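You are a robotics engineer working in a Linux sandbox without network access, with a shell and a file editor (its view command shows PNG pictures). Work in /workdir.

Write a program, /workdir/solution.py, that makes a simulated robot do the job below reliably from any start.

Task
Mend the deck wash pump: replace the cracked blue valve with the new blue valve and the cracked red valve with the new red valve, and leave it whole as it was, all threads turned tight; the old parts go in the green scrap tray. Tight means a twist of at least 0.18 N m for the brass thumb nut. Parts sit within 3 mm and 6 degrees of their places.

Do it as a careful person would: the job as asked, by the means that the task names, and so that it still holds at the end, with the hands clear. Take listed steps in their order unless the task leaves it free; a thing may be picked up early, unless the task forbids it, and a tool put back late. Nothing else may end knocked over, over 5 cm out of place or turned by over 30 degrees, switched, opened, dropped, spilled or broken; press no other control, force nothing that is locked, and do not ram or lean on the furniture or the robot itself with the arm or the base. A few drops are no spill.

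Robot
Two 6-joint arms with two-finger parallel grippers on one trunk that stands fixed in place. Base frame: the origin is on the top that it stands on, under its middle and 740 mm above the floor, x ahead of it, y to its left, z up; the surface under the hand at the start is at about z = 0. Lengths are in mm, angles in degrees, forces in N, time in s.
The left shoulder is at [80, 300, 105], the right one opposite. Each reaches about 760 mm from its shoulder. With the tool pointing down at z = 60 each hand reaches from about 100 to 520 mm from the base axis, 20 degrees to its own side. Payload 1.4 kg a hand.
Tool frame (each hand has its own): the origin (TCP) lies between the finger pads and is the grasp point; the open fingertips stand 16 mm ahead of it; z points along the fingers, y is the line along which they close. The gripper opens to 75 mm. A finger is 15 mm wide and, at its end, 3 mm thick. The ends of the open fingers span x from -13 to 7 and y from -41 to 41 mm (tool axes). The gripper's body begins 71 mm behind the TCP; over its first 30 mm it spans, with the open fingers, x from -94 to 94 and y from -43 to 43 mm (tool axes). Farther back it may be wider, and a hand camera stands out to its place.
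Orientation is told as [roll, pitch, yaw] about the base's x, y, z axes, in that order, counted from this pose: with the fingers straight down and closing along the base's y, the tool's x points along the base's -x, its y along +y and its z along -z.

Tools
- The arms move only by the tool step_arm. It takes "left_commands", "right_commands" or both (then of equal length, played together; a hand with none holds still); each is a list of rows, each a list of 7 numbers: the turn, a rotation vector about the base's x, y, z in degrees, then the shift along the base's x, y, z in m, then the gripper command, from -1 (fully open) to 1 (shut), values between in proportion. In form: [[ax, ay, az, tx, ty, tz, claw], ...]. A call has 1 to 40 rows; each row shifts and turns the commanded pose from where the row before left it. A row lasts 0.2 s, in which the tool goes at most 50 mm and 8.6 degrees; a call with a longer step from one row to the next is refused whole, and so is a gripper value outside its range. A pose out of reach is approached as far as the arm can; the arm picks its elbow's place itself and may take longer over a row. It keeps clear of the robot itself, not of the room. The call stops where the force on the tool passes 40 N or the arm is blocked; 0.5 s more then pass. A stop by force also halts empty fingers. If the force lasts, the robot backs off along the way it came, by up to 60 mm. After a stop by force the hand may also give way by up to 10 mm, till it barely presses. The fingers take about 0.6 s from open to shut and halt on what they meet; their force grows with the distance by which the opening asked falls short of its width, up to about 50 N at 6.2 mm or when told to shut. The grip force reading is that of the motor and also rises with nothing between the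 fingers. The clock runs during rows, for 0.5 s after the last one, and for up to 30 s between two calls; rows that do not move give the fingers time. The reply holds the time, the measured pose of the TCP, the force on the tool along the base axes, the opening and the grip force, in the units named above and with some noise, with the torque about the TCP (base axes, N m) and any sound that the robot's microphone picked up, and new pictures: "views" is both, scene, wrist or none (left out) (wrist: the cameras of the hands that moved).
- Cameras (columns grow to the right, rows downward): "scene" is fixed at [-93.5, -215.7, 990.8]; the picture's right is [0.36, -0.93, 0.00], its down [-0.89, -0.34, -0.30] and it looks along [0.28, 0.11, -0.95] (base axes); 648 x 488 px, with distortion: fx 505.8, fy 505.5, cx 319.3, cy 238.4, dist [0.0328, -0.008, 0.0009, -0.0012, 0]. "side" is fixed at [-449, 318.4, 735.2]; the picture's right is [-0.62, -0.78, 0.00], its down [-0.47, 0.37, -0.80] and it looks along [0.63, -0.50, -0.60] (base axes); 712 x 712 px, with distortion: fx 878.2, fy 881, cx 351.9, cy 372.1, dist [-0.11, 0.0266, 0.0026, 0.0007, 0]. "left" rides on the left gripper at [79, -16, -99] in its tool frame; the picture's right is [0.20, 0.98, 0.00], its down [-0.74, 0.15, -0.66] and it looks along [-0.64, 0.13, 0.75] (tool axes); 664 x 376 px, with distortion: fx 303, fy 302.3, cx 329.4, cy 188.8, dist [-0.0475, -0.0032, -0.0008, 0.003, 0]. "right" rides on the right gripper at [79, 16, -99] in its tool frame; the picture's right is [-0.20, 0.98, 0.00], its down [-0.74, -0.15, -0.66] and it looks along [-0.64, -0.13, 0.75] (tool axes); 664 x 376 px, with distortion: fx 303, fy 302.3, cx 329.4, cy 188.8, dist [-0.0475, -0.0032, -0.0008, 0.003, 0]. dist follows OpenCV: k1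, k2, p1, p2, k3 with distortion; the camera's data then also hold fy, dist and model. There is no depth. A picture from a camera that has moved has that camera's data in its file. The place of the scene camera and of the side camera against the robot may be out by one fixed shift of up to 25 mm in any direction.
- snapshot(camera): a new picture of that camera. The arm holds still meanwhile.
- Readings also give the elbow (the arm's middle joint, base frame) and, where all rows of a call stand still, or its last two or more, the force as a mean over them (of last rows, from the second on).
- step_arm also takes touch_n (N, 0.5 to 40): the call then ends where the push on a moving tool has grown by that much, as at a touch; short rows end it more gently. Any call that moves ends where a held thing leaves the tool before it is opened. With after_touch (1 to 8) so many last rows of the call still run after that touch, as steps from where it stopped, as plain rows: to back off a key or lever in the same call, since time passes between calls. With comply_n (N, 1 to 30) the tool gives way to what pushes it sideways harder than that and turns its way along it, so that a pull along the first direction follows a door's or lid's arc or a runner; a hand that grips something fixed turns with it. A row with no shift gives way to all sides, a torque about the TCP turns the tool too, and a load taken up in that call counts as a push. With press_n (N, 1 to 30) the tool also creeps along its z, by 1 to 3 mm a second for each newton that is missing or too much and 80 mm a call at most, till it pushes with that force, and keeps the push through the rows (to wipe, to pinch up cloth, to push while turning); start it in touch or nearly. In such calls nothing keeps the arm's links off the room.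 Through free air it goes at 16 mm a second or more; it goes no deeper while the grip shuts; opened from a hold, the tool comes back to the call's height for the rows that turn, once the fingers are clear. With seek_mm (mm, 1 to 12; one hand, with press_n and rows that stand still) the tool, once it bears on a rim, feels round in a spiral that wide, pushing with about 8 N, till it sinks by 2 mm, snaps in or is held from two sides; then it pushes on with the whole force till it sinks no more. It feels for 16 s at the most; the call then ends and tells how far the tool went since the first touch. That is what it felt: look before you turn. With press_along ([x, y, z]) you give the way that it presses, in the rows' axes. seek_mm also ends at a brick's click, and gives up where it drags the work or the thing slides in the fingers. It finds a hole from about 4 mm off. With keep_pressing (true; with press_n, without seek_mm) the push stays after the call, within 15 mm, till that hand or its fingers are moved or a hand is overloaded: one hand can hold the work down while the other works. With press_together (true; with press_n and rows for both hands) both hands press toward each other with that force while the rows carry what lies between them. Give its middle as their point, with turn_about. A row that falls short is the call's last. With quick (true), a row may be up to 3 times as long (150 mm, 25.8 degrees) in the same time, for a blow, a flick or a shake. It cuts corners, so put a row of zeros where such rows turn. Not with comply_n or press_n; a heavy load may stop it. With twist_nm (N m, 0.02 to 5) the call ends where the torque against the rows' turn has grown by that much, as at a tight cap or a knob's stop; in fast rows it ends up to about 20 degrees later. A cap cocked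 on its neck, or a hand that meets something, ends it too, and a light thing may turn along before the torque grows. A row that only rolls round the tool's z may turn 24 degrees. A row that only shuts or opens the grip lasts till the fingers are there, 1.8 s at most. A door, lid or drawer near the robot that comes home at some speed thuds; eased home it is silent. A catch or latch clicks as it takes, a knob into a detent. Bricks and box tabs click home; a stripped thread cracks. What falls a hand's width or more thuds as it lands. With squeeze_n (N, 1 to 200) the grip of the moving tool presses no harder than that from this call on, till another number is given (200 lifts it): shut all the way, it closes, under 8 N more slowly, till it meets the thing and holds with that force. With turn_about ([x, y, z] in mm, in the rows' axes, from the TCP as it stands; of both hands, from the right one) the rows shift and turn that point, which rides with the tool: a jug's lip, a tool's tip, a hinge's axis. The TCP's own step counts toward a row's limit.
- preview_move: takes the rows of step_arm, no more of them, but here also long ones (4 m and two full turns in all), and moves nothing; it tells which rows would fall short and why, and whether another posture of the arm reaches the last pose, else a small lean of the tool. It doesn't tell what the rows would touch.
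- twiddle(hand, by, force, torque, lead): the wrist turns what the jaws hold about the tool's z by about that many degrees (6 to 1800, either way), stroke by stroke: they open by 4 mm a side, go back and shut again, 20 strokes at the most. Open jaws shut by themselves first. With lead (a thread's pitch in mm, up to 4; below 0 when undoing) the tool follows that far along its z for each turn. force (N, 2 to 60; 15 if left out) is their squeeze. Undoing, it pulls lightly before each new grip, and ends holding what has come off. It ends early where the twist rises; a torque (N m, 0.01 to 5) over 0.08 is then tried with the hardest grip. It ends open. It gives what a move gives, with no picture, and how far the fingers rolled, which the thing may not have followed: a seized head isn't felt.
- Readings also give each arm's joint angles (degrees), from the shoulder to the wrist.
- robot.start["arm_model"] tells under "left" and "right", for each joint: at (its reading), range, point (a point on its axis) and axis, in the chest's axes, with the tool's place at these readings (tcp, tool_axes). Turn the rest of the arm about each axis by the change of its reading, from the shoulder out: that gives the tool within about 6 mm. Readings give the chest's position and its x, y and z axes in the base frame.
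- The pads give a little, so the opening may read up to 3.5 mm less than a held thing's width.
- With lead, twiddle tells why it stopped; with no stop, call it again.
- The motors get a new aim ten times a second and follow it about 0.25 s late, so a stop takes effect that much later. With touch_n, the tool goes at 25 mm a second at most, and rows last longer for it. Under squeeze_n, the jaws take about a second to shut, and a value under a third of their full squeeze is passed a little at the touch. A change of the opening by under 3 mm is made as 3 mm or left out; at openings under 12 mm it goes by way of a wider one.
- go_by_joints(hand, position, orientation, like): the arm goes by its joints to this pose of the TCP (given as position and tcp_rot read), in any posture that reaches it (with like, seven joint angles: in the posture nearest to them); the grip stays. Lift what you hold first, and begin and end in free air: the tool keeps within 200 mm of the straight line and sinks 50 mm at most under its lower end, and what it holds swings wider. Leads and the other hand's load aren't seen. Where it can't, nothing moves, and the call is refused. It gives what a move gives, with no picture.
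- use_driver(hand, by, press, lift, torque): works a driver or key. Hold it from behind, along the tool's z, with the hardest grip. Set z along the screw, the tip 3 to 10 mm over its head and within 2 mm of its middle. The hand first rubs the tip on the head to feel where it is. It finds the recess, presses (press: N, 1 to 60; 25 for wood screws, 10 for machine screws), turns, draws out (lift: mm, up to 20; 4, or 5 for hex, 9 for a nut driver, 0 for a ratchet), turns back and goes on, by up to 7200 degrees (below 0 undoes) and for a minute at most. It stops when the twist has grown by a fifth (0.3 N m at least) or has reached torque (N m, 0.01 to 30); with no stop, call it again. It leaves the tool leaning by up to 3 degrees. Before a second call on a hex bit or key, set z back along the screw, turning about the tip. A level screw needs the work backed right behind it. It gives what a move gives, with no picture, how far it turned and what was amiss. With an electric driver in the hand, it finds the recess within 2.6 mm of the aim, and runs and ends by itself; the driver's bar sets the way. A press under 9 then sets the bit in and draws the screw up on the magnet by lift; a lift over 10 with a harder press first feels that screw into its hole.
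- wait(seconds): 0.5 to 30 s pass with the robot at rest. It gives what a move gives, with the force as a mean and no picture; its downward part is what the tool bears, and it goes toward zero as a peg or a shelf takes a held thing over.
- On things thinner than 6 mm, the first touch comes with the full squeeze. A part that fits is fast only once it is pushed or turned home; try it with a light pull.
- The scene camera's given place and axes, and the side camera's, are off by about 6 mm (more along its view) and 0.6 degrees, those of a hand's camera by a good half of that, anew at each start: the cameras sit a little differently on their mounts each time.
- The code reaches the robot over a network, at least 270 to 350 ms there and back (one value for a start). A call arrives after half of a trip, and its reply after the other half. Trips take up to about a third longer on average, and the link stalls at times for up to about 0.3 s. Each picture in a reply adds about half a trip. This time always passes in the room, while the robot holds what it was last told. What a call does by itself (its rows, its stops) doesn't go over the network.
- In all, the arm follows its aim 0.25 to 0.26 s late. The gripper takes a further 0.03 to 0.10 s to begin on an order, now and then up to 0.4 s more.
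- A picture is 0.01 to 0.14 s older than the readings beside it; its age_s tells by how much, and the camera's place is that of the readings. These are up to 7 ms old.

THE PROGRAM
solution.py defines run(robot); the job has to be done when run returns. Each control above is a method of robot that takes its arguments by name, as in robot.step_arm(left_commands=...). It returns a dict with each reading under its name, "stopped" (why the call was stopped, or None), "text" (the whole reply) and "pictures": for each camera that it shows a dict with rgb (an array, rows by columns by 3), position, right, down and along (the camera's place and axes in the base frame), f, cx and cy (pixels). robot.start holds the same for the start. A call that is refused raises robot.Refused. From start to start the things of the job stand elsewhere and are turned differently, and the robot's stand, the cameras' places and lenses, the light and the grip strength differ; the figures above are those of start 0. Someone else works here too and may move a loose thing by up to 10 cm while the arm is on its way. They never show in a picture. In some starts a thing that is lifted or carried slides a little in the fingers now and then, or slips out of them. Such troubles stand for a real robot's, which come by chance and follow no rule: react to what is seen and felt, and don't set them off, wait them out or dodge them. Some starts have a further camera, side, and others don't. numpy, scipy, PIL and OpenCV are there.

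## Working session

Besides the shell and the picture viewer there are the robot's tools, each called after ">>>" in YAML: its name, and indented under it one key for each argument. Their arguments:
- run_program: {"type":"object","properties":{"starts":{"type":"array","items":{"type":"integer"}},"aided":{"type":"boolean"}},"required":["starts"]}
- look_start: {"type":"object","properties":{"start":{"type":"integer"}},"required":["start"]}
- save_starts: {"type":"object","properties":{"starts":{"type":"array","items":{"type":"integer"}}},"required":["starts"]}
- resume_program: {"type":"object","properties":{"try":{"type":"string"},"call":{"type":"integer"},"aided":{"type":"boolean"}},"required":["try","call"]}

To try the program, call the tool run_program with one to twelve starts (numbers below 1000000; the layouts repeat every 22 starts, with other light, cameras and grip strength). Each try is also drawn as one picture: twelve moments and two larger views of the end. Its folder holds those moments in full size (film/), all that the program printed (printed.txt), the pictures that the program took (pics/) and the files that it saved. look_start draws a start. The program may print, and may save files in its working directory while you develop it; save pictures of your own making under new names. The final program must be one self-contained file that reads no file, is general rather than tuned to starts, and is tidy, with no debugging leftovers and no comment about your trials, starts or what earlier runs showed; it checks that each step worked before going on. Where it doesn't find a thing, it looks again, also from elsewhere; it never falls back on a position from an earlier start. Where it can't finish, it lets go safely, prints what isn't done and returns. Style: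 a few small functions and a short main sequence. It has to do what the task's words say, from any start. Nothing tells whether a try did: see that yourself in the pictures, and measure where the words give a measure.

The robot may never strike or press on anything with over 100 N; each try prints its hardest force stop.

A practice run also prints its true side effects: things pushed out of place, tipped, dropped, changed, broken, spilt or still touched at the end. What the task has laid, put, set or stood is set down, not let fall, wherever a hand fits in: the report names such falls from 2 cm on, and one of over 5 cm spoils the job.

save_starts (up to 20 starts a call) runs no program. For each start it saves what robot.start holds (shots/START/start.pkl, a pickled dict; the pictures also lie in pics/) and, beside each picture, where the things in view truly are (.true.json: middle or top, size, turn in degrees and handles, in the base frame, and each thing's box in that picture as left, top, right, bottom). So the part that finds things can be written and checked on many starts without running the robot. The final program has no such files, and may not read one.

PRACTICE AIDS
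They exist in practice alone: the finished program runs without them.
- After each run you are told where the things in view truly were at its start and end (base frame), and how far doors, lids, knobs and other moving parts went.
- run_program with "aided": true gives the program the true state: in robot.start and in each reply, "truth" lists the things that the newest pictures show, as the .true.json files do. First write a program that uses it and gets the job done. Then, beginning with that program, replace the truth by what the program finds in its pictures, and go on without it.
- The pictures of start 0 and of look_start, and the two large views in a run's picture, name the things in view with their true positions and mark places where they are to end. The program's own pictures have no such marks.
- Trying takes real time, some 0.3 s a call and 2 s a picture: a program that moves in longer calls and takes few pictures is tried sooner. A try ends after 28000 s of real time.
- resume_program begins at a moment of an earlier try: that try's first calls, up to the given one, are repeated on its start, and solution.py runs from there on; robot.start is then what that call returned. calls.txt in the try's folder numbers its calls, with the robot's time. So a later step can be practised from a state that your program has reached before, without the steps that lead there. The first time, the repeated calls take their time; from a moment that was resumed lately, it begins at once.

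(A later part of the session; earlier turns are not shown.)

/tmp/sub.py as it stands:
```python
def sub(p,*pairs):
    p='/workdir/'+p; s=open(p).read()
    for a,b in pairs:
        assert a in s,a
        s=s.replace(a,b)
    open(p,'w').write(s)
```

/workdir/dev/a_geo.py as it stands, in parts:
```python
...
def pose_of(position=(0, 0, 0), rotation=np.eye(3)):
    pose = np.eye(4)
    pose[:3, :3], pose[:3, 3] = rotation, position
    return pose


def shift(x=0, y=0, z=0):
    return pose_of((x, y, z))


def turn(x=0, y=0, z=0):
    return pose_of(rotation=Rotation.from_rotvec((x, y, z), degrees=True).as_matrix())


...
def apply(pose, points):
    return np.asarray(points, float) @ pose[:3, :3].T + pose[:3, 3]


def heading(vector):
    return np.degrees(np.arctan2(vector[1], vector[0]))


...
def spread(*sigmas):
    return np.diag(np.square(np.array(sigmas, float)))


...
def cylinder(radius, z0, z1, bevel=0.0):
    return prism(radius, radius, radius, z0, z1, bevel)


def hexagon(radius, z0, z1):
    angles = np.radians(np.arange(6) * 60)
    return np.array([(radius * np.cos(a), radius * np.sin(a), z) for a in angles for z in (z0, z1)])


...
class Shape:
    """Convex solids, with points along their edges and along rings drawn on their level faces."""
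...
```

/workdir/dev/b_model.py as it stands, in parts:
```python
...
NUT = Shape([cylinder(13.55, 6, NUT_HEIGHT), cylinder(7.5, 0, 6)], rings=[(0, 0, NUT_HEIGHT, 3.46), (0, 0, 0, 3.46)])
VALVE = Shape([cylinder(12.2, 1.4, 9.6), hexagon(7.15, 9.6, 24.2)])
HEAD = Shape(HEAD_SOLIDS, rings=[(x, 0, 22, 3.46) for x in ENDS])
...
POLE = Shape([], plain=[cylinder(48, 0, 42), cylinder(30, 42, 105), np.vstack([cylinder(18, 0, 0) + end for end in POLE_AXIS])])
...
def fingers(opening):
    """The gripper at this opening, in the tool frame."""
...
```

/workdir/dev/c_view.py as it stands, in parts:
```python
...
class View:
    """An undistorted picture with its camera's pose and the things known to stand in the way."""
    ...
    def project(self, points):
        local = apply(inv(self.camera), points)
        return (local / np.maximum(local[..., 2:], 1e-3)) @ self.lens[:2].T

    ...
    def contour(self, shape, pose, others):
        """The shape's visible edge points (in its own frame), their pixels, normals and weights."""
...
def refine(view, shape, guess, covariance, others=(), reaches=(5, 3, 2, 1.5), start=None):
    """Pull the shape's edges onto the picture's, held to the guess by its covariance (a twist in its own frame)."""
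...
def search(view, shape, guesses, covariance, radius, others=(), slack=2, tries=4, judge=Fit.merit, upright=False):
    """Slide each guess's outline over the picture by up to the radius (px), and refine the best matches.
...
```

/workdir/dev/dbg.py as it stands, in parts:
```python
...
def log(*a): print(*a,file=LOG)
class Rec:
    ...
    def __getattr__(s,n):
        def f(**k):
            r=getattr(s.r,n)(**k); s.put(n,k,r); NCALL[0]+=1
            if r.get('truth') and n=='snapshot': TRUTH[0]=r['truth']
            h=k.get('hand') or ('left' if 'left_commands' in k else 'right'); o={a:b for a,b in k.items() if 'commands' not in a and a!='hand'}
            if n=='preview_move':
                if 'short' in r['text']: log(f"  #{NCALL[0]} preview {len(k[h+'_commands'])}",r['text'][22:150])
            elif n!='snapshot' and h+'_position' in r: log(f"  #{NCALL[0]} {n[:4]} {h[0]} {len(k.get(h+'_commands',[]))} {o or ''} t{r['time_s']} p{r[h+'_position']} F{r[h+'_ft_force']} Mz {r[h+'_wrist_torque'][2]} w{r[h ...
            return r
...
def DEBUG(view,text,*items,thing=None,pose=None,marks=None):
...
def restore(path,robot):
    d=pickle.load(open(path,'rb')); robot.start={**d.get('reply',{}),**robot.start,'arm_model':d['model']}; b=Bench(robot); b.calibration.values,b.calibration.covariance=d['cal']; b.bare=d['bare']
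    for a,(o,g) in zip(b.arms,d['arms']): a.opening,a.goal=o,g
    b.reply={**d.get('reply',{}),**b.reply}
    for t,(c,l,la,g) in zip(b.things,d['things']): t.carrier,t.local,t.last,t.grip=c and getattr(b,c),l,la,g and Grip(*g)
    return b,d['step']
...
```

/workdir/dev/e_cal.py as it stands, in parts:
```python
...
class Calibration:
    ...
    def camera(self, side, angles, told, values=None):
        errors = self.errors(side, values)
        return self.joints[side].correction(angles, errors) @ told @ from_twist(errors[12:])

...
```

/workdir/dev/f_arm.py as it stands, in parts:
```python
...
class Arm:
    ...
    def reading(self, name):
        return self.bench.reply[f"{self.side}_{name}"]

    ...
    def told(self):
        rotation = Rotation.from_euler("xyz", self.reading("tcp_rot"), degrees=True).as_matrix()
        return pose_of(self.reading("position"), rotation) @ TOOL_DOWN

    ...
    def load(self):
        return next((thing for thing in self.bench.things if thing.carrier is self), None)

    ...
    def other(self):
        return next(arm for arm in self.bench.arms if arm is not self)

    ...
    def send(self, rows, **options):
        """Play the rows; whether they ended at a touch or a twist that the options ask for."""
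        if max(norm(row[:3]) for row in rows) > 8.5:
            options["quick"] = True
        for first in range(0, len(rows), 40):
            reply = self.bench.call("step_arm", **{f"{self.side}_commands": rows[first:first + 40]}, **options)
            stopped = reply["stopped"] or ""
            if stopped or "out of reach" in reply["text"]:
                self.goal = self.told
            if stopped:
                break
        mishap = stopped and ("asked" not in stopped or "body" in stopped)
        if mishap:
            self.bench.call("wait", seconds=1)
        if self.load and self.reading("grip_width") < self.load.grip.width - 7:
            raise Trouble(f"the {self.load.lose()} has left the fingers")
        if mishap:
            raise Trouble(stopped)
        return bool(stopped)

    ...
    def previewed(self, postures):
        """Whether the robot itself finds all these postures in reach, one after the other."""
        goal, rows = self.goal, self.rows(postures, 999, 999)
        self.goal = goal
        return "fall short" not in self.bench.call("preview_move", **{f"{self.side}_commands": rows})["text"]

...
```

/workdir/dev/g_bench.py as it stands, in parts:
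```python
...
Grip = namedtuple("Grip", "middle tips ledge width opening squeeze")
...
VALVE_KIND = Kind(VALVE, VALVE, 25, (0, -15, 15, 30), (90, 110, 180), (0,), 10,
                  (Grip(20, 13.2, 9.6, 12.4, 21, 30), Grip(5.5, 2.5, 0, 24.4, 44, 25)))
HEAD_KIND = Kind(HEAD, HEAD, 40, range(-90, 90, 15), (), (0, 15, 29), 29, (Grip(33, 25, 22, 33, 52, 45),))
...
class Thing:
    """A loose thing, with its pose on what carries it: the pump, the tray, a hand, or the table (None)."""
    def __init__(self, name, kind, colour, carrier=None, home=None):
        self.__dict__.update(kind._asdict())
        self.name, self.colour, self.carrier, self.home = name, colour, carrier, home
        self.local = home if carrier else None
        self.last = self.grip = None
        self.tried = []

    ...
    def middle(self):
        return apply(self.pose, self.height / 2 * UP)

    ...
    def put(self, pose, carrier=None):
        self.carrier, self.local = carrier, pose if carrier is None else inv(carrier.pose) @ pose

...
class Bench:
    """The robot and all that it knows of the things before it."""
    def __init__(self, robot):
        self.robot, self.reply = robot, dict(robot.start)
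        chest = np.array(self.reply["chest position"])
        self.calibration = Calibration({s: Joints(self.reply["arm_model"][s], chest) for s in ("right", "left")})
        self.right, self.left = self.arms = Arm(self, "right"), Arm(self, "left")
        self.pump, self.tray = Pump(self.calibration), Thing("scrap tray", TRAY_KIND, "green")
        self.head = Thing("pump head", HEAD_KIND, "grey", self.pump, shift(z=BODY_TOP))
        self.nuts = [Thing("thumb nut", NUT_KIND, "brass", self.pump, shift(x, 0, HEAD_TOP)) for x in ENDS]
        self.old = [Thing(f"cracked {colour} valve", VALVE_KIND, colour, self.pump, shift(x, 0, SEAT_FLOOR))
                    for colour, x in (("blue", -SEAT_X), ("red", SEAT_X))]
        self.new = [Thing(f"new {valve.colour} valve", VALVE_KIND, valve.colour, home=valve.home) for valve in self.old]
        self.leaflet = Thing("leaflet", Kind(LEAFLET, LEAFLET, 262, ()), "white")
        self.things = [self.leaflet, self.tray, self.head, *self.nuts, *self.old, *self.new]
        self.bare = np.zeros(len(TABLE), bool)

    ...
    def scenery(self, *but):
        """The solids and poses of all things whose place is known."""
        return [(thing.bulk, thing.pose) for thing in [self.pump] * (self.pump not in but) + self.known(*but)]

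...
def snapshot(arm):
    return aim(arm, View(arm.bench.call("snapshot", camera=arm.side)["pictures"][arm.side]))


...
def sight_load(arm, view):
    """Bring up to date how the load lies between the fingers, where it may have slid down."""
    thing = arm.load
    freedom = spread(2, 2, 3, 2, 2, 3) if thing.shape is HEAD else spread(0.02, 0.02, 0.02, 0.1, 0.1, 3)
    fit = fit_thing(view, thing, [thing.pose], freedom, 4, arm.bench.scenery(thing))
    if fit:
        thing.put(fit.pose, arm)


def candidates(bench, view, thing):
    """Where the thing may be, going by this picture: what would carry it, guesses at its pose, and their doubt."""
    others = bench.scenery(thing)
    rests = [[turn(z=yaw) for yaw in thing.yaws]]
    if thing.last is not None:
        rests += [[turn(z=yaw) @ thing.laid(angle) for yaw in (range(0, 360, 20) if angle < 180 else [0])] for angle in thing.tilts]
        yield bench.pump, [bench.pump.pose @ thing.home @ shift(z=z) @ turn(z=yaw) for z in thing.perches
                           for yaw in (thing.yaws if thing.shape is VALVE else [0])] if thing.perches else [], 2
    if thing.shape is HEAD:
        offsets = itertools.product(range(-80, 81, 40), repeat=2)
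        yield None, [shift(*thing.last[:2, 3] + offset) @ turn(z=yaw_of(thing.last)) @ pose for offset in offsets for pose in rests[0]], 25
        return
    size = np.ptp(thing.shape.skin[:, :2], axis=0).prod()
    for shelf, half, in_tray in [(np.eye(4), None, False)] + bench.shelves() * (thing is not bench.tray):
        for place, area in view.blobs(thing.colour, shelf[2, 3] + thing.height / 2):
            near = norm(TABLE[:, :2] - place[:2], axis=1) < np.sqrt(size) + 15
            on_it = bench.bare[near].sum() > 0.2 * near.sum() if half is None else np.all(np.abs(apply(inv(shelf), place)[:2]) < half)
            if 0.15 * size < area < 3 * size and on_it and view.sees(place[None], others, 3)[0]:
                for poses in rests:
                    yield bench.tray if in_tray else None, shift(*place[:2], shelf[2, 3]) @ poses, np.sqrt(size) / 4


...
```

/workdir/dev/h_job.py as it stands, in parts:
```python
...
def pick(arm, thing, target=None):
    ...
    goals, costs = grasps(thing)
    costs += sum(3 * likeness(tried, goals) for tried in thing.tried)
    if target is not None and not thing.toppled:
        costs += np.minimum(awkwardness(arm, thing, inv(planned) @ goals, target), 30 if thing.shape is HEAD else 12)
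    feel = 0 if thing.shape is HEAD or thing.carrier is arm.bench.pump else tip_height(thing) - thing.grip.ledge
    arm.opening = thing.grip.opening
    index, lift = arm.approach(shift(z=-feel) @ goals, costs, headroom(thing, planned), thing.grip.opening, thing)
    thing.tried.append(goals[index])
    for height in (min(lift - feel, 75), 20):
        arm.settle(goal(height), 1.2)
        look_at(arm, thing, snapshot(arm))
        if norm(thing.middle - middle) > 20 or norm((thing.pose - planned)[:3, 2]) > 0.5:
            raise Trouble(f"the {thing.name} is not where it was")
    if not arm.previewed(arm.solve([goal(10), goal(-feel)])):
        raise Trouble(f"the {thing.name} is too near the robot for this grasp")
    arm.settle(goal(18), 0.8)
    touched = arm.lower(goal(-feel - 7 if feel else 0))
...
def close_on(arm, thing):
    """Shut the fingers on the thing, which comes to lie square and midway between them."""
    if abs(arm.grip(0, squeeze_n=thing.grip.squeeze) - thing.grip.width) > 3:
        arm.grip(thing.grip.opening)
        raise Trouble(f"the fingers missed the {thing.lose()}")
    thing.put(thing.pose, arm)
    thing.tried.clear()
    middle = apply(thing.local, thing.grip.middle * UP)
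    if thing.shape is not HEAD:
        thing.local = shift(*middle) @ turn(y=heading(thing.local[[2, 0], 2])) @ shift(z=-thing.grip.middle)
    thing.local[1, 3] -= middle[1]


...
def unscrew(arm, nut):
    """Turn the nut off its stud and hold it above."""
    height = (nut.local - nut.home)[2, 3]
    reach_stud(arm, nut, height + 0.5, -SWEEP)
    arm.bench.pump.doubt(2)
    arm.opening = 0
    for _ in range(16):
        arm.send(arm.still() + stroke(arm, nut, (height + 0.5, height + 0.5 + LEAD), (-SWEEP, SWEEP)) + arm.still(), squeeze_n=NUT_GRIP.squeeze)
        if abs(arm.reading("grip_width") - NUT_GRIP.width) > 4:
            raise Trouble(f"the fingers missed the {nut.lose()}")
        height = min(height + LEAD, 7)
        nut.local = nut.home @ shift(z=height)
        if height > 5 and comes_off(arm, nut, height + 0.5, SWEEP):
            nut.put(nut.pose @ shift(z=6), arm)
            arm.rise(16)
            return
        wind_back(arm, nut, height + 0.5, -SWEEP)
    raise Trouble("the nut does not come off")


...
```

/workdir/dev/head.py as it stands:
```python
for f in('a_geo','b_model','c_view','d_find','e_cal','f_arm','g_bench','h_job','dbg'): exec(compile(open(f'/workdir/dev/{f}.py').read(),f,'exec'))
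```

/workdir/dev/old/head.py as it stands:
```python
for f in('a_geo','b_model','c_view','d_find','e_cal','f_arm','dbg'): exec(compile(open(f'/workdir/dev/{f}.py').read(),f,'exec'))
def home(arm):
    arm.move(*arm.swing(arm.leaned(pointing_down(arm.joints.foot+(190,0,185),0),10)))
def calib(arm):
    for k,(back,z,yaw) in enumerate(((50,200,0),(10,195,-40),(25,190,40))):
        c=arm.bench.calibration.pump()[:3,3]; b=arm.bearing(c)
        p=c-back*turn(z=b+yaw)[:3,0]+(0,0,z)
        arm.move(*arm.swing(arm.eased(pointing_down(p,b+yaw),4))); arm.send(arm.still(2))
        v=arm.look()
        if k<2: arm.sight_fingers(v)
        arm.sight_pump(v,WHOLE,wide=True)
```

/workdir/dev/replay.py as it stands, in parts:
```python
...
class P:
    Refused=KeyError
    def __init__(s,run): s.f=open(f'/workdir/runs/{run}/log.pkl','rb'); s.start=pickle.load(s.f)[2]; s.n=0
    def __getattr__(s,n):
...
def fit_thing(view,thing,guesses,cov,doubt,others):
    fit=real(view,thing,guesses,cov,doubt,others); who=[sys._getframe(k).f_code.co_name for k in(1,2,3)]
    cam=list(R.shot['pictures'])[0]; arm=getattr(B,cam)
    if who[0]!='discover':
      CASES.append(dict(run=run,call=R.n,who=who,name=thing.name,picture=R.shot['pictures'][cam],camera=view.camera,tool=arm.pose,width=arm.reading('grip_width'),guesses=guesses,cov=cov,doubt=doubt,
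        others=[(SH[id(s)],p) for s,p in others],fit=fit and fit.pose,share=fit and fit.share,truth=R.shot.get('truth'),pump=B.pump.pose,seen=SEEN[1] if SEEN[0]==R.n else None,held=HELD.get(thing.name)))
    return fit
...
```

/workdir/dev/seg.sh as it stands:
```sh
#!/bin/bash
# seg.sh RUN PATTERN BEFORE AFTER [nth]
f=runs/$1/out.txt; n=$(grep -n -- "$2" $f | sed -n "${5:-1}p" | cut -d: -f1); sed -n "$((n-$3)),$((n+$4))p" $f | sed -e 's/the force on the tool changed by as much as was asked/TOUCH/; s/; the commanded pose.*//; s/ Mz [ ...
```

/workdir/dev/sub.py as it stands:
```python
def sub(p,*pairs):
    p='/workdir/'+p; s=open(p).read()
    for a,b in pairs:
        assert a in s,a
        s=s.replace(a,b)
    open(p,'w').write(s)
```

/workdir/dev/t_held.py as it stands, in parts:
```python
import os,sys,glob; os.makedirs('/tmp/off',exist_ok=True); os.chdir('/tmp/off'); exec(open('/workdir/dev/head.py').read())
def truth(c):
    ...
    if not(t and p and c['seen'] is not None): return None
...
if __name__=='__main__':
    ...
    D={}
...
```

```bash
cd /workdir; cat > dev/t_held2.py <<'E'
exec(open('/workdir/dev/t_held.py').read().split("if __name__")[0]); keepD=DEBUG; DEBUG=lambda *a,**k:None
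C=[c for f in sorted(glob.glob('/workdir/cases/023*.pkl')) for c in pickle.load(open(f,'rb')) if c['who'][:2]==['sight_load','line_up'] and truth(c)][::2]
if os.environ.get('X'): exec(os.environ['X'])
for name,(zs,sx,sz,doubt) in dict(b=((0,),1.5,.5,0),c=((0,),1.5,1,1)).items():
  for up in(0,):
    E=[]
    for c in C:
        view=View(c['picture']); view.camera=c['camera']; view.blockers=[(fingers(round(c['width'])),c['tool']),(POLE,np.eye(4))]
        th=Thing(c['name'],VALVE_KIND,'blue' if 'blue' in c['name'] else 'red'); P=c['tool']@c['held'][0]
        if c['held'][2]: r=apply(P,(0,0,12))-view.camera[:3,3]; P=shift(*r/-r[2]*2.2)@P
        g=[shift(z=up+z)@P for z in zs]; fit=fit_thing(view,th,g,spread(.02,.02,.02,sx,sx,sz),doubt,[(globals()[n],p) for n,p in c['others']])
        u=c['tool'][:3,0]*(1,1,0); u/=norm(u); M=np.array([u,np.cross(u,UP),UP]); e0=M@(apply(P,(0,0,12.5))-truth(c)[0]); e=M@(apply(fit.pose if fit else g[0],(0,0,12.5))-truth(c)[0]); E.append([*e0,*e,fit is not None])
        if name=='b' and c is not C[0] and c['held'][1]!=last: print(c['run'][-2:],c['call'],round(heading(c['held'][0][[2,0],2])%360-180),e0.round(1),e.round(1),fit and round(fit.share,2))
        last=c['held'][1]
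    E=np.array(E); print(name,up,len(E),'ok',E[:,6].sum(),'rms',np.sqrt((E[:,:6]**2).mean(0)),'mean',E[:,:6].mean(0))
E
python dev/t_held2.py
```

```text
15 272 12 [-0.3 -0.8 -0.4] [-2.4 -0.9 -0.1] 0.21
15 339 0 [-0.4 -0.8 -0.2] [ 0.6  0.2 -0.2] 0.26
19 225 12 [-0.7 -0.5 -0.1] [-0.  -0.  -0.3] 0.33
19 369 0 [-1.8  0.2 -0.1] [-1.2  0.4 -0.3] 0.39
46 212 12 [-2.1 -1.4 -0.3] [-1.4 -1.  -0.5] 0.34
46 484 -12 [-1.5  0.9 -1.8] [-1.3  0.3 -1.9] 0.41
50 338 12 [-2.3 -0.3 -0.8] [-3.2 -1.  -0.7] 0.28
50 402 12 [-1.5 -1.4 -0.6] [-1.5 -1.1 -0.7] 0.32
55 207 -24 [-1.4 -0.5  0.3] [ 0.4 -0.1  0.3] 0.33
57 318 -24 [-2.4  0.1  0.4] [0.1 0.4 0.2] 0.3
57 347 12 [ 0.1  0.  -0.6] [-2.8 -0.3 -0.3] 0.2
65 202 0 [-1.  -0.7  0.2] [-0.6 -0.6  0. ] 0.27
65 267 -12 [-2.3 -0.7 -0.3] [-0.9  0.2 -0.4] 0.35
t8 198 24 [-0.7 -0.4  0.2] [-0.5 -0.2  0.2] 0.26
t8 324 0 [-1.  -1.6  1. ] [ 0.1 -0.5  0.7] 0.32
b 0 31 ok 31.0 rms [1.53 0.83 0.59 1.41 0.58 0.57] mean [-1.32 -0.6  -0.12 -1.03 -0.33 -0.22]
c 0 31 ok 31.0 rms [1.53 0.83 0.59 1.51 0.62 0.89] mean [-1.32 -0.6  -0.12 -1.07 -0.4  -0.38]
```

```bash
cd /workdir; cat > dev/t_zoom.py <<'E'
exec(open('/workdir/dev/t_held.py').read().split("if __name__")[0]); out=[]
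C=[c for f in sorted(glob.glob('/workdir/cases/023*.pkl')) for c in pickle.load(open(f,'rb')) if 'valve' in c['name'] and c['fit'] is not None and c['fit'][2,3]<20 and c['who'][1] in('look_at','see_closely')]
key=lambda c:(lambda r:abs(r[2])/norm(r)+norm(r)/400)(c['fit'][:3,3]-c['camera'][:3,3])
seen=set()
for c in sorted(C,key=key):
    if (c['run'],c['name']) in seen: continue
    seen.add((c['run'],c['name'])); v=View(c['picture']); v.camera=c['camera']; m=v.project(apply(c['fit'],[(0,0,12)]))[0]
    im=cv2.getRectSubPix(v.rgb,(81,81),tuple(m)); im=cv2.resize((255*(im/255.)**.6).astype(np.uint8),None,fx=4,fy=4,interpolation=cv2.INTER_LANCZOS4); b=im.copy()
    for u in v.contour(VALVE,c['fit'],[])[1]: cv2.circle(b,tuple(((u-m+40.5)*4-.5).round().astype(int)),1,(0,255,0),-1)
    out.append(np.vstack([im,b]))
    if len(out)==4: break
cv2.imwrite('/workdir/view/m.png',np.hstack(out)[...,::-1])
E
python dev/t_zoom.py
```

```text
(no output)
```

View /workdir/view/m.png

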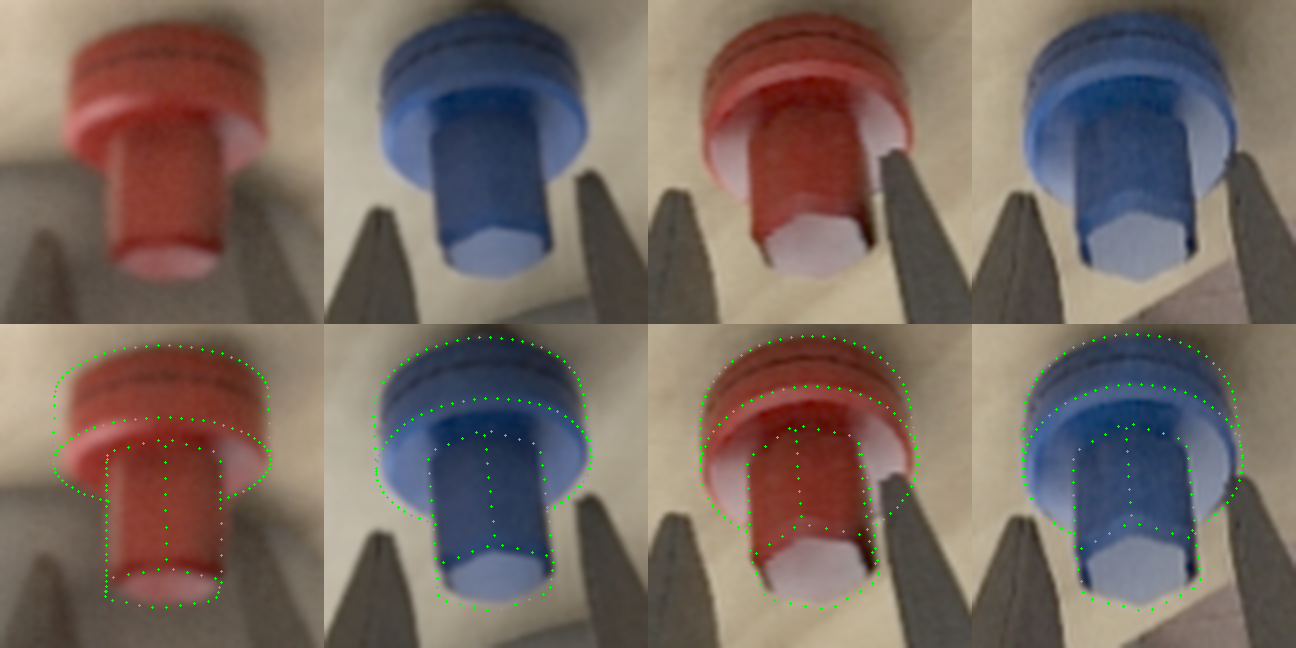

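```bash
cd /workdir; cat > dev/t_shape.py <<'E'
exec(open('/workdir/dev/t_held.py').read().split("if __name__")[0])
A=[c for f in sorted(glob.glob('/workdir/cases/023*.pkl')) for c in pickle.load(open(f,'rb')) if 'valve' in c['name'] and truth(c) and truth(c)[1]<4]
H=[c for c in A if c['who'][:2]==['sight_load','line_up']][::3]; S=[c for c in A if c['who'][0]=='sight' and c['fit'] is not None and 'crack' in c['name']][::2]; print(len(H),len(S))
for c in H+S:
    v=c['view']=View(c['picture']); v.camera=c['camera']; v.blockers=[(fingers(round(c['width'])),c['tool'])]; c['o']=[(globals()[n],p) for n,p in c['others']]
    P=c['tool']@c['held'][0] if c in H else c['fit']
    if c in S: P=shift(*truth(c)[0][:2],90)@pose_of(rotation=P[:3,:3])
    else: P=shift(*truth(c)[0]-apply(P,(0,0,12.5)))@P
    c['P']=P
E
sed -i 's/if c in H else/if any(c is h for h in H) else/; s/if c in S:/if any(c is h for h in S):/' dev/t_shape.py; cat >> dev/t_shape.py <<'E'
def make(R,z0,z1,b,ring,r,z2,rt):
    stem=np.vstack([hexagon(r,z1,z2-1.2),hexagon(rt,z2,z2)]) if rt else hexagon(r,z1,z2)
    return Shape([cylinder(R,z0,z1,b),stem],rings=[(0,0,z1,ring)]*(ring>0))
def test(p):
    sh=make(*p); out=[]
    for G in(H,S):
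        E=[]
        for c in G:
            f=refine(c['view'],sh,c['P'],spread(.02,.02,8,2,2,.02),c['o'],(4,3,2,1.5)); u=c['tool'][:3,0]*(1,1,0); u/=norm(u); d=(f.pose-c['P'])[:3,3]; E.append([f.share,f.amount,d@u,d@np.cross(u,UP)])
        E=np.array(E); out+=[*E.mean(0)[:3],E[:,2].std()]
    print(p,np.round(out,2),flush=True); return out[0]*out[1]+out[4]*out[5]
test((12.2,1.4,9.6,0,0,7.15,24.2,0))
p=[12,0.8,12,1.5,10.6,7,24.5,0]; best=test(p)
for rnd in range(2):
  for i,d in((0,.25),(1,.6),(2,.6),(3,.5),(4,.4),(5,.25),(6,.5)):
    for s in(1,-1):
        q=list(p); q[i]=round(q[i]+s*d,2); sys.stdout=open('/dev/null','w'); v=test(q); sys.stdout=sys.__stdout__
        if v>best: best,p=v,q; break
  test(p)
test(p[:6]+[25,6]); test(p[:3]+[0,0]+p[5:])
E
timeout 560 python dev/t_shape.py
```

```text
19 24
(12.2, 1.4, 9.6, 0, 0, 7.15, 24.2, 0) [ 0.34 21.87 -0.47  0.56  0.45 17.1   0.53  0.64]
[12, 0.8, 12, 1.5, 10.6, 7, 24.5, 0] [ 0.28 15.95 -0.28  0.63  0.29 20.91  0.39  0.86]
[12, 1.4, 11.4, 1.5, 11.0, 7.25, 24.0, 0] [ 0.34 20.15 -0.12  0.57  0.37 27.63  0.57  0.59]
[11.75, 2.0, 11.4, 1.0, 11.0, 7.25, 24.0, 0] [ 0.39 22.92  0.25  0.58  0.38 28.01  0.6   0.61]
[11.75, 2.0, 11.4, 1.0, 11.0, 7.25, 25, 6] [ 0.43 22.87  0.25  0.57  0.37 24.09  0.59  0.63]
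[11.75, 2.0, 11.4, 0, 0, 7.25, 24.0, 0] [ 0.31 19.08  0.13  0.52  0.38 26.01  0.56  0.58]
```

```bash
cd /workdir; python - <<'E'
import sys; sys.path.insert(0,'dev')
from sub import sub
sub('dev/b_model.py',('VALVE = Shape([cylinder(12.2, 1.4, 9.6), hexagon(7.15, 9.6, 24.2)])','VALVE = Shape([cylinder(11.8, 1.8, 11.5, bevel=1), hexagon(7.2, 11.5, 24.2)], rings=[(0, 0, 11.5, 10.9)])'))
sub('dev/g_bench.py',('Grip(20, 13.2, 9.6, 12.4, 21, 30), Grip(5.5, 2.5, 0, 24.4, 44, 25)','Grip(20, 14.5, 12, 12.4, 21, 30), Grip(6, 2.5, 0, 24, 44, 25)'))
E
cat > dev/t_held2.py <<'E'
exec(open('/workdir/dev/t_held.py').read().split("if __name__")[0]); keepD=DEBUG; DEBUG=lambda *a,**k:None
C=[c for f in sorted(glob.glob('/workdir/cases/023*.pkl')) for c in pickle.load(open(f,'rb')) if c['who'][:2]==['sight_load','line_up'] and truth(c)][::2]
def two(view,th,P,o):
    f=fit_thing(view,th,[shift(z=-z)@P for z in(0,3,6,9)],spread(.02,.02,.02,.1,.1,1.5),0,o)
    if f and (P-f.pose)[2,3]>3.5: return f
    return fit_thing(view,th,[P],spread(.02,.02,.02,1.2,1.2,.3),0,o)
def rev(view,th,P,o):
    f=fit_thing(view,th,[P],spread(.02,.02,.02,1.2,1.2,.3),1,o)
    if f and norm((P-f.pose)[:3,3])<2.8: return f
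    return fit_thing(view,th,[shift(z=-z)@P for z in(0,3,6,9)],spread(.02,.02,.02,.1,.1,1.5),0,o)
def one(view,th,P,o): return fit_thing(view,th,[shift(z=-z)@P for z in(0,4,8)],spread(.02,.02,.02,.5,.5,1),0,o)
for fn in(two,rev,one):
  for up in(0,5):
    E=[]
    for c in C:
        view=View(c['picture']); view.camera=c['camera']; view.blockers=[(fingers(round(c['width'])),c['tool']),(POLE,np.eye(4))]
        th=Thing(c['name'],VALVE_KIND,'blue' if 'blue' in c['name'] else 'red'); P=shift(z=up-2.2*bool(c['held'][2]))@c['tool']@c['held'][0]
        fit=fn(view,th,P,[(globals()[n],p) for n,p in c['others']])
        u=c['tool'][:3,0]*(1,1,0); u/=norm(u); M=np.array([u,np.cross(u,UP),UP]); e0=M@(apply(P,(0,0,12.5))-truth(c)[0]); e=M@(apply(fit.pose if fit else P,(0,0,12.5))-truth(c)[0]); E.append([*e0,*e,fit is not None])
    E=np.array(E); print(fn.__name__,up,len(E),'ok',E[:,6].sum(),'rms',np.sqrt((E[:,:6]**2).mean(0)),'x',np.percentile(E[:,3],[0,10,50,90,100]),'z',np.percentile(E[:,5],[0,10,50,90,100]))
E
python dev/t_held2.py
```

```text
two 0 31 ok 31.0 rms [1.41 0.61 0.59 0.81 0.47 1.67] x [-1.79 -0.46  0.05  1.16  1.69] z [-6.95 -1.18 -0.18  0.63  0.93]
two 5 31 ok 31.0 rms [1.41 0.61 4.91 1.67 0.54 2.48] x [-1.84 -1.24  0.47  2.75  4.08] z [-7.06 -3.27  0.23  1.56  4.81]
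rev 0 31 ok 31.0 rms [1.41 0.61 0.59 0.9  0.53 1.1 ] x [-1.79 -0.38  0.1   1.35  2.17] z [-5.19 -0.75 -0.15  0.65  0.92]
rev 5 31 ok 31.0 rms [1.41 0.61 4.91 1.99 0.58 3.19] x [-3.   -0.37  1.19  2.96  4.31] z [-3.58 -0.37  1.48  4.84  5.31]
one 0 31 ok 31.0 rms [1.41 0.61 0.59 1.13 0.46 1.15] x [-1.63 -0.67  0.3   1.87  2.47] z [-4.25 -1.05  0.24  1.33  2.05]
one 5 31 ok 31.0 rms [1.41 0.61 4.91 1.25 0.43 1.17] x [-1.08 -0.86  0.42  2.02  2.6 ] z [-1.78 -1.19  0.49  1.67  2.28]
```

```bash
cd /workdir; python - <<'E'
import sys; sys.path.insert(0,'dev')
from sub import sub
sub('dev/g_bench.py',('''    freedom = spread(2, 2, 3, 2, 2, 3) if thing.shape is HEAD else spread(0.02, 0.02, 0.02, 0.1, 0.1, 3)
    fit = fit_thing(view, thing, [thing.pose], freedom, 4, arm.bench.scenery(thing))
''','''    if thing.shape is HEAD:
        fit = fit_thing(view, thing, [thing.pose], spread(2, 2, 3, 2, 2, 3), 4, arm.bench.scenery(thing))
    else:
        guesses = [shift(z=-slide) @ arm.pose @ thing.taken for slide in (0, 4, 8)]
        fit = fit_thing(view, thing, guesses, spread(0.02, 0.02, 0.02, 0.5, 0.5, 1), 0, arm.bench.scenery(thing))
'''),('self.last = self.grip = None','self.last = self.grip = self.taken = None'))
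sub('dev/h_job.py',('''    thing.local[1, 3] -= middle[1]
''','''    thing.taken = thing.local = shift(y=-middle[1]) @ thing.local
'''),('''            nut.put(nut.pose @ shift(z=6), arm)
''','''            nut.put(nut.pose @ shift(z=6), arm)
            nut.taken = nut.local
'''),('for height in (min(lift - feel, 75), 20):','for height in (min(lift - feel, 75 + 60 * goals[index][2, 0]), 20):'))
sub('dev/f_arm.py',('mishap = stopped and ("asked" not in stopped or "body" in stopped)','mishap = "body" in stopped or stopped and "asked" not in stopped and "seek_mm" not in options'))
sub('dev/dbg.py',("t.carrier,t.local,t.last,t.grip=c and getattr(b,c),l,la,g and Grip(*g)","t.carrier,t.local,t.last,t.grip,t.taken=c and getattr(b,c),l,la,g and Grip(*g),l"))
E
grep -m2 "it sank" runs/023_start8/out.txt | cut -c1-420
cat > dev/t_prev9.py <<'E'
import os,sys,glob,re; os.makedirs('/tmp/off',exist_ok=True); os.chdir('/tmp/off'); exec(open('/workdir/dev/head.py').read())
OUT=[]
for run in sys.argv[1:]:
    f=open(f'/workdir/runs/{run}/log.pkl','rb'); st=pickle.load(f)[2]; B=Bench(type('R',(),{'start':st})); n=0
    while True:
        try: name,k,r=pickle.load(f)
        except EOFError: break
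        n+=1
        if name!='preview_move': r.pop('pictures',None); B.reply.update(r); continue
        arm=B.left if 'left_commands' in k else B.right; T=arm.told.copy(); P=[]
        for row in k[arm.side+'_commands']: T=pose_of(T[:3,3]+np.array(row[3:6])*1000,turn(*row[:3])[:3,:3]@T[:3,:3]); P.append(T)
        m=re.search(r'short: row ([\d, ]*)\(row (\d+): ([^;]*)',r['text']); bad=[int(x)-1 for x in m[1].replace(',',' ').split()] if m else []
        OUT.append(dict(run=run,n=n,side=arm.side,P=np.array(P),bad=bad,why=m and m[3],w=arm.reading('grip_width'),other=arm.other.angles,model=st['arm_model'],text=r['text']))
pickle.dump(OUT,open('/workdir/cases/prev9.dat','wb')); print(len(OUT),Counter((o['run'][-2:],o['side'],o['why'] and o['why'][-12:]) for o in OUT if o['bad']))
for side in('right','left'):
  for o in [o for o in OUT if o['run']=='023_start55' and o['bad'] and o['side']==side][::(40 if side=='right' else 25)]:
    T=o['P'][o['bad'][0]]; G=o['P'][-1]; print(o['n'],side[0],o['why'][-9:],o['bad'][0]-len(o['P']),T[:3,3].round(),'goal',G[:3,3].round(),round(heading(-G[:,0])),np.degrees(np.arcsin(-G[2,:2])).round())
E
python dev/t_prev9.py 023_start{55,57,46,15,8,19}; python -c "
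import pickle;v=pickle.load(open('runs/023_start55/state8.pkl','rb'))['cal'][0];print(v[:6].round(1),v[18:24].round(1))"
```

```text
  #204 step r 3 {'press_n': 8, 'seek_mm': 4, 'press_along': [0, 0, -1]} t440.2 p[186.6, -23.2, 125.3] F[-0.5, -0.5, 3.4] Mz -0.02 w12.7 the right tool went since the first touch: [0.4, 0.2, -7.5] | stopped in row 3 (right hand): it sank and bears again, or is held from two sides; the commanded pose is now the measured one
TROUBLE stopped in row 3 (right hand): it sank and bears again, or is held from two sides; the commanded pose is now the measured one
1388 Counter({('55', 'right', "robot's body"): 561, ('46', 'right', "robot's body"): 176, ('55', 'left', 'he other arm'): 130, ('57', 'right', "robot's body"): 125, ('55', 'left', "robot's body"): 45, ('t8', 'right', "robot's body"): 10, ('15', 'right', "robot's body"): 9, ('46', 'left', 'he other arm'): 5, ('46', 'left', "robot's body"): 2, ('19', 'right', "robot's body"): 2})
238 r ot's body -3 [  91. -185.   59.] goal [  91. -184.   29.] -12 [10.  9.]
278 r ot's body -3 [  99. -185.   59.] goal [  99. -185.   29.] 169 [-33. -10.]
318 r ot's body -3 [  98. -180.   64.] goal [  98. -180.   34.] 3 [-26.   6.]
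368 r ot's body -3 [  90. -182.   59.] goal [  90. -181.   30.] 136 [-11. -10.]
408 r ot's body -3 [  91. -180.   60.] goal [  92. -180.   30.] 150 [26. -7.]
495 r ot's body -3 [  84. -180.   60.] goal [  84. -179.   30.] -14 [-2.  8.]
535 r ot's body -3 [  83. -179.   60.] goal [  83. -178.   30.] -44 [10. 10.]
630 r ot's body -3 [  90. -183.   58.] goal [  90. -182.   28.] 121 [-12.  -3.]
670 r ot's body -3 [  91. -182.   58.] goal [  90. -182.   28.] 151 [-23.  -3.]
710 r ot's body -3 [  90. -182.   59.] goal [  90. -182.   29.] 152 [-34.   3.]
799 r ot's body -3 [  90. -182.   59.] goal [  90. -182.   29.] 166 [-23. -10.]
839 r ot's body -3 [  91. -181.   60.] goal [  91. -180.   30.] 150 [26. -7.]
928 r ot's body -3 [  82. -183.   59.] goal [  82. -182.   29.] -14 [22. 10.]
968 r ot's body -3 [  91. -182.   58.] goal [  90. -182.   28.] 167 [-33.  -3.]
1008 r ot's body -3 [  91. -176.   65.] goal [  91. -175.   35.] 1 [-36.   5.]
439 l ot's body -2 [  83. -179.   52.] goal [  83. -179.   37.] -19 [-1. 10.]
464 l other arm -7 [ 121. -155.  148.] goal [  82. -176.   36.] -79 [35. -6.]
589 l other arm -5 [  82. -134.  116.] goal [  84. -177.   36.] -79 [25.  1.]
614 l other arm -7 [  82. -111.  159.] goal [  83. -178.   37.] -48 [12. 10.]
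739 l other arm -6 [  81. -174.  142.] goal [  82. -177.   37.] -48 [24.  8.]
764 l other arm -7 [ 116. -156.  144.] goal [  77. -176.   34.] -34 [44.  5.]
889 l other arm -5 [  81. -135.  116.] goal [  84. -177.   37.] -94 [25. -7.]
[ 0.6  1.2 -0.5 -1.9  2.   2.2] [1.  0.3 0.4 0.2 2.1 3.6]
```

```bash
cd /workdir; cat > dev/t_prev10.py <<'E'
import os,sys,glob,re; os.makedirs('/tmp/off',exist_ok=True); os.chdir('/tmp/off'); exec(open('/workdir/dev/head.py').read())
OUT=pickle.load(open('/workdir/cases/prev9.dat','rb')); S=Counter()
for o in OUT:
    if o['bad'] and 'body' in o['why']:
        m=re.search(r'short by ([\d.]+) mm and ([\d.]+)',o['text']); r=o['bad'][0]; T=o['P'][r]; G=o['P'][-1]
        if r<len(o['P'])-4: continue
        S[o['run'][-2:],o['side'][0],tuple((G[:2,3]/20).round().astype(int)*20),r-len(o['P']),round(float(m[1])/3)*3,round(float(m[2]))>0]+=1
for k,v in sorted(S.items()):
    if v>4: print(*[tuple(map(int,x)) if isinstance(x,tuple) else x for x in k],v)
print(OUT[[i for i,o in enumerate(OUT) if o['run'][-2:]=='55' and o['bad']][0]]['text'])
E
python dev/t_prev10.py; dev/seg.sh 022_start11 "STEP 3" 0 30 | grep -E "step|level|grasp" | sed -n '1,12p' | cut -c1-110; dev/seg.sh 023_start55 "too near robot\|too near the robot" 7 0 | cut -c1-150
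```

```text
46 r (20, -80) -3 6 False 6
46 r (20, -80) -2 15 False 6
46 r (20, -60) -3 3 False 11
46 r (20, -60) -3 6 False 14
46 r (20, -60) -3 9 False 10
46 r (20, -60) -3 12 False 6
46 r (20, -60) -2 6 False 9
46 r (20, -60) -2 9 False 15
46 r (20, -60) -2 12 False 25
46 r (20, -60) -2 15 False 14
55 l (80, -180) -3 3 False 6
55 l (80, -180) -3 6 False 8
55 l (80, -180) -3 9 True 8
55 l (80, -180) -2 15 False 20
55 r (80, -180) -4 12 True 6
55 r (80, -180) -3 9 False 45
55 r (80, -180) -3 12 False 77
55 r (80, -180) -3 15 False 20
55 r (80, -180) -3 15 True 9
55 r (80, -180) -3 18 False 18
55 r (80, -180) -3 18 True 6
55 r (100, -180) -4 6 True 7
55 r (100, -180) -4 9 True 9
55 r (100, -180) -4 12 True 6
55 r (100, -180) -3 9 False 24
55 r (100, -180) -3 12 False 115
55 r (100, -180) -3 15 False 98
55 r (100, -180) -3 15 True 9
55 r (100, -180) -3 18 False 59
55 r (100, -180) -3 18 True 10
57 r (40, -180) -3 15 False 23
57 r (40, -180) -3 18 False 13
57 r (40, -60) -3 6 False 7
57 r (40, -60) -2 15 False 9
57 r (60, -180) -3 15 False 29
57 r (60, -180) -3 18 False 15
t8 r (100, -200) -3 15 False 5
right hand would fall short: row 12, 13, 14 (row 12: the arm would meet the robot's body; short by 14.0 mm and 0.0 degrees; no clear posture reaches the last pose from here)
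  #78 step r 16  t154.3 p[97.2, -181.3, 79.4] F[-1.5, 0.2, 0.6] w20.8 
  #79 step r 2  t155.5 p[99.8, -179.6, 80.1] F[0.0, -0.7, 0.0] w20.8 
  #81 step r 4  t158.1 p[93.3, -176.5, 56.2] F[0.5, 0.5, -0.6] w20.8 
  #82 step r 2  t159.4 p[91.0, -175.9, 55.5] F[0.8, 0.7, -0.4] w20.8 
  #83 step r 2  t160.6 p[91.6, -175.3, 55.8] F[-0.6, 0.1, -0.6] w20.8 
  #86 step r 2  t163.1 p[92.9, -175.0, 54.0] F[-0.2, 0.3, 0.4] w20.8 
  #87 step r 2  t164.4 p[91.8, -175.7, 53.8] F[0.6, 0.6, 0.0] w20.8 
  #88 step r 13 {'touch_n': 6} t167.1 p[91.9, -175.8, 37.6] F[0.9, 0.9, 0.1] w20.8 stopped in row 9 (right han
level True 6.760159724941328 [ 0.02  0.11  0.2   0.8  -0.35 -1.46]
  #89 step r 3  t168.5 p[92.1, -175.3, 41.9] F[1.1, -0.1, -1.3] w20.8 
  #91 step r 2 {'touch_n': 8} t170.7 p[91.2, -174.3, 43.7] F[-0.4, -1.3, -1.2] w20.8 
grasp miss [ 0.16 -0.18 -0.46  1.03  0.01 -0.52] lean [-34.  -0.] lift 48
  #331 step r 2  t569.2 p[97.3, -182.3, 107.8] F[1.2, 0.4, 0.8] w20.7 
[d069 #332] new red valve 0.62 38 col 0.95 t0 d [-9.01  2.86  0.  ] true [87.0, -175.0, 13.0] y-128 t0 err [-3.2 -1.3 -0.5]
  #333 step r 6  t572.1 p[90.1, -177.3, 60.7] F[0.7, -0.5, 0.5] w20.7 right hand out of reach: row 5 (row 5: the arm would meet the robot's body; shor
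  #334 step r 2  t573.1 p[90.1, -177.3, 60.7] F[-0.7, -0.9, 0.6] w20.7 right hand out of reach: row 1 (row 1: the arm would meet the robot's body; sho
  #335 step r 2  t574.1 p[90.1, -177.4, 60.6] F[0.9, 0.2, 1.2] w20.7 right hand out of reach: row 1 (row 1: the arm would meet the robot's body; short
[d070 #336] new red valve 0.52 38 col 0.94 t0 d [-0.56  0.81 -0.  ] true [87.0, -175.0, 13.0] y-128 t0 err [-3.8 -0.4 -0.5]
  #337 preview 2 short: row 1, 2 (row 1: the arm would meet the robot's body; short by 14.0 mm and 0.0 degrees; no clear posture reaches the last
TROUBLE the new red valve is too near the robot for this grasp
```

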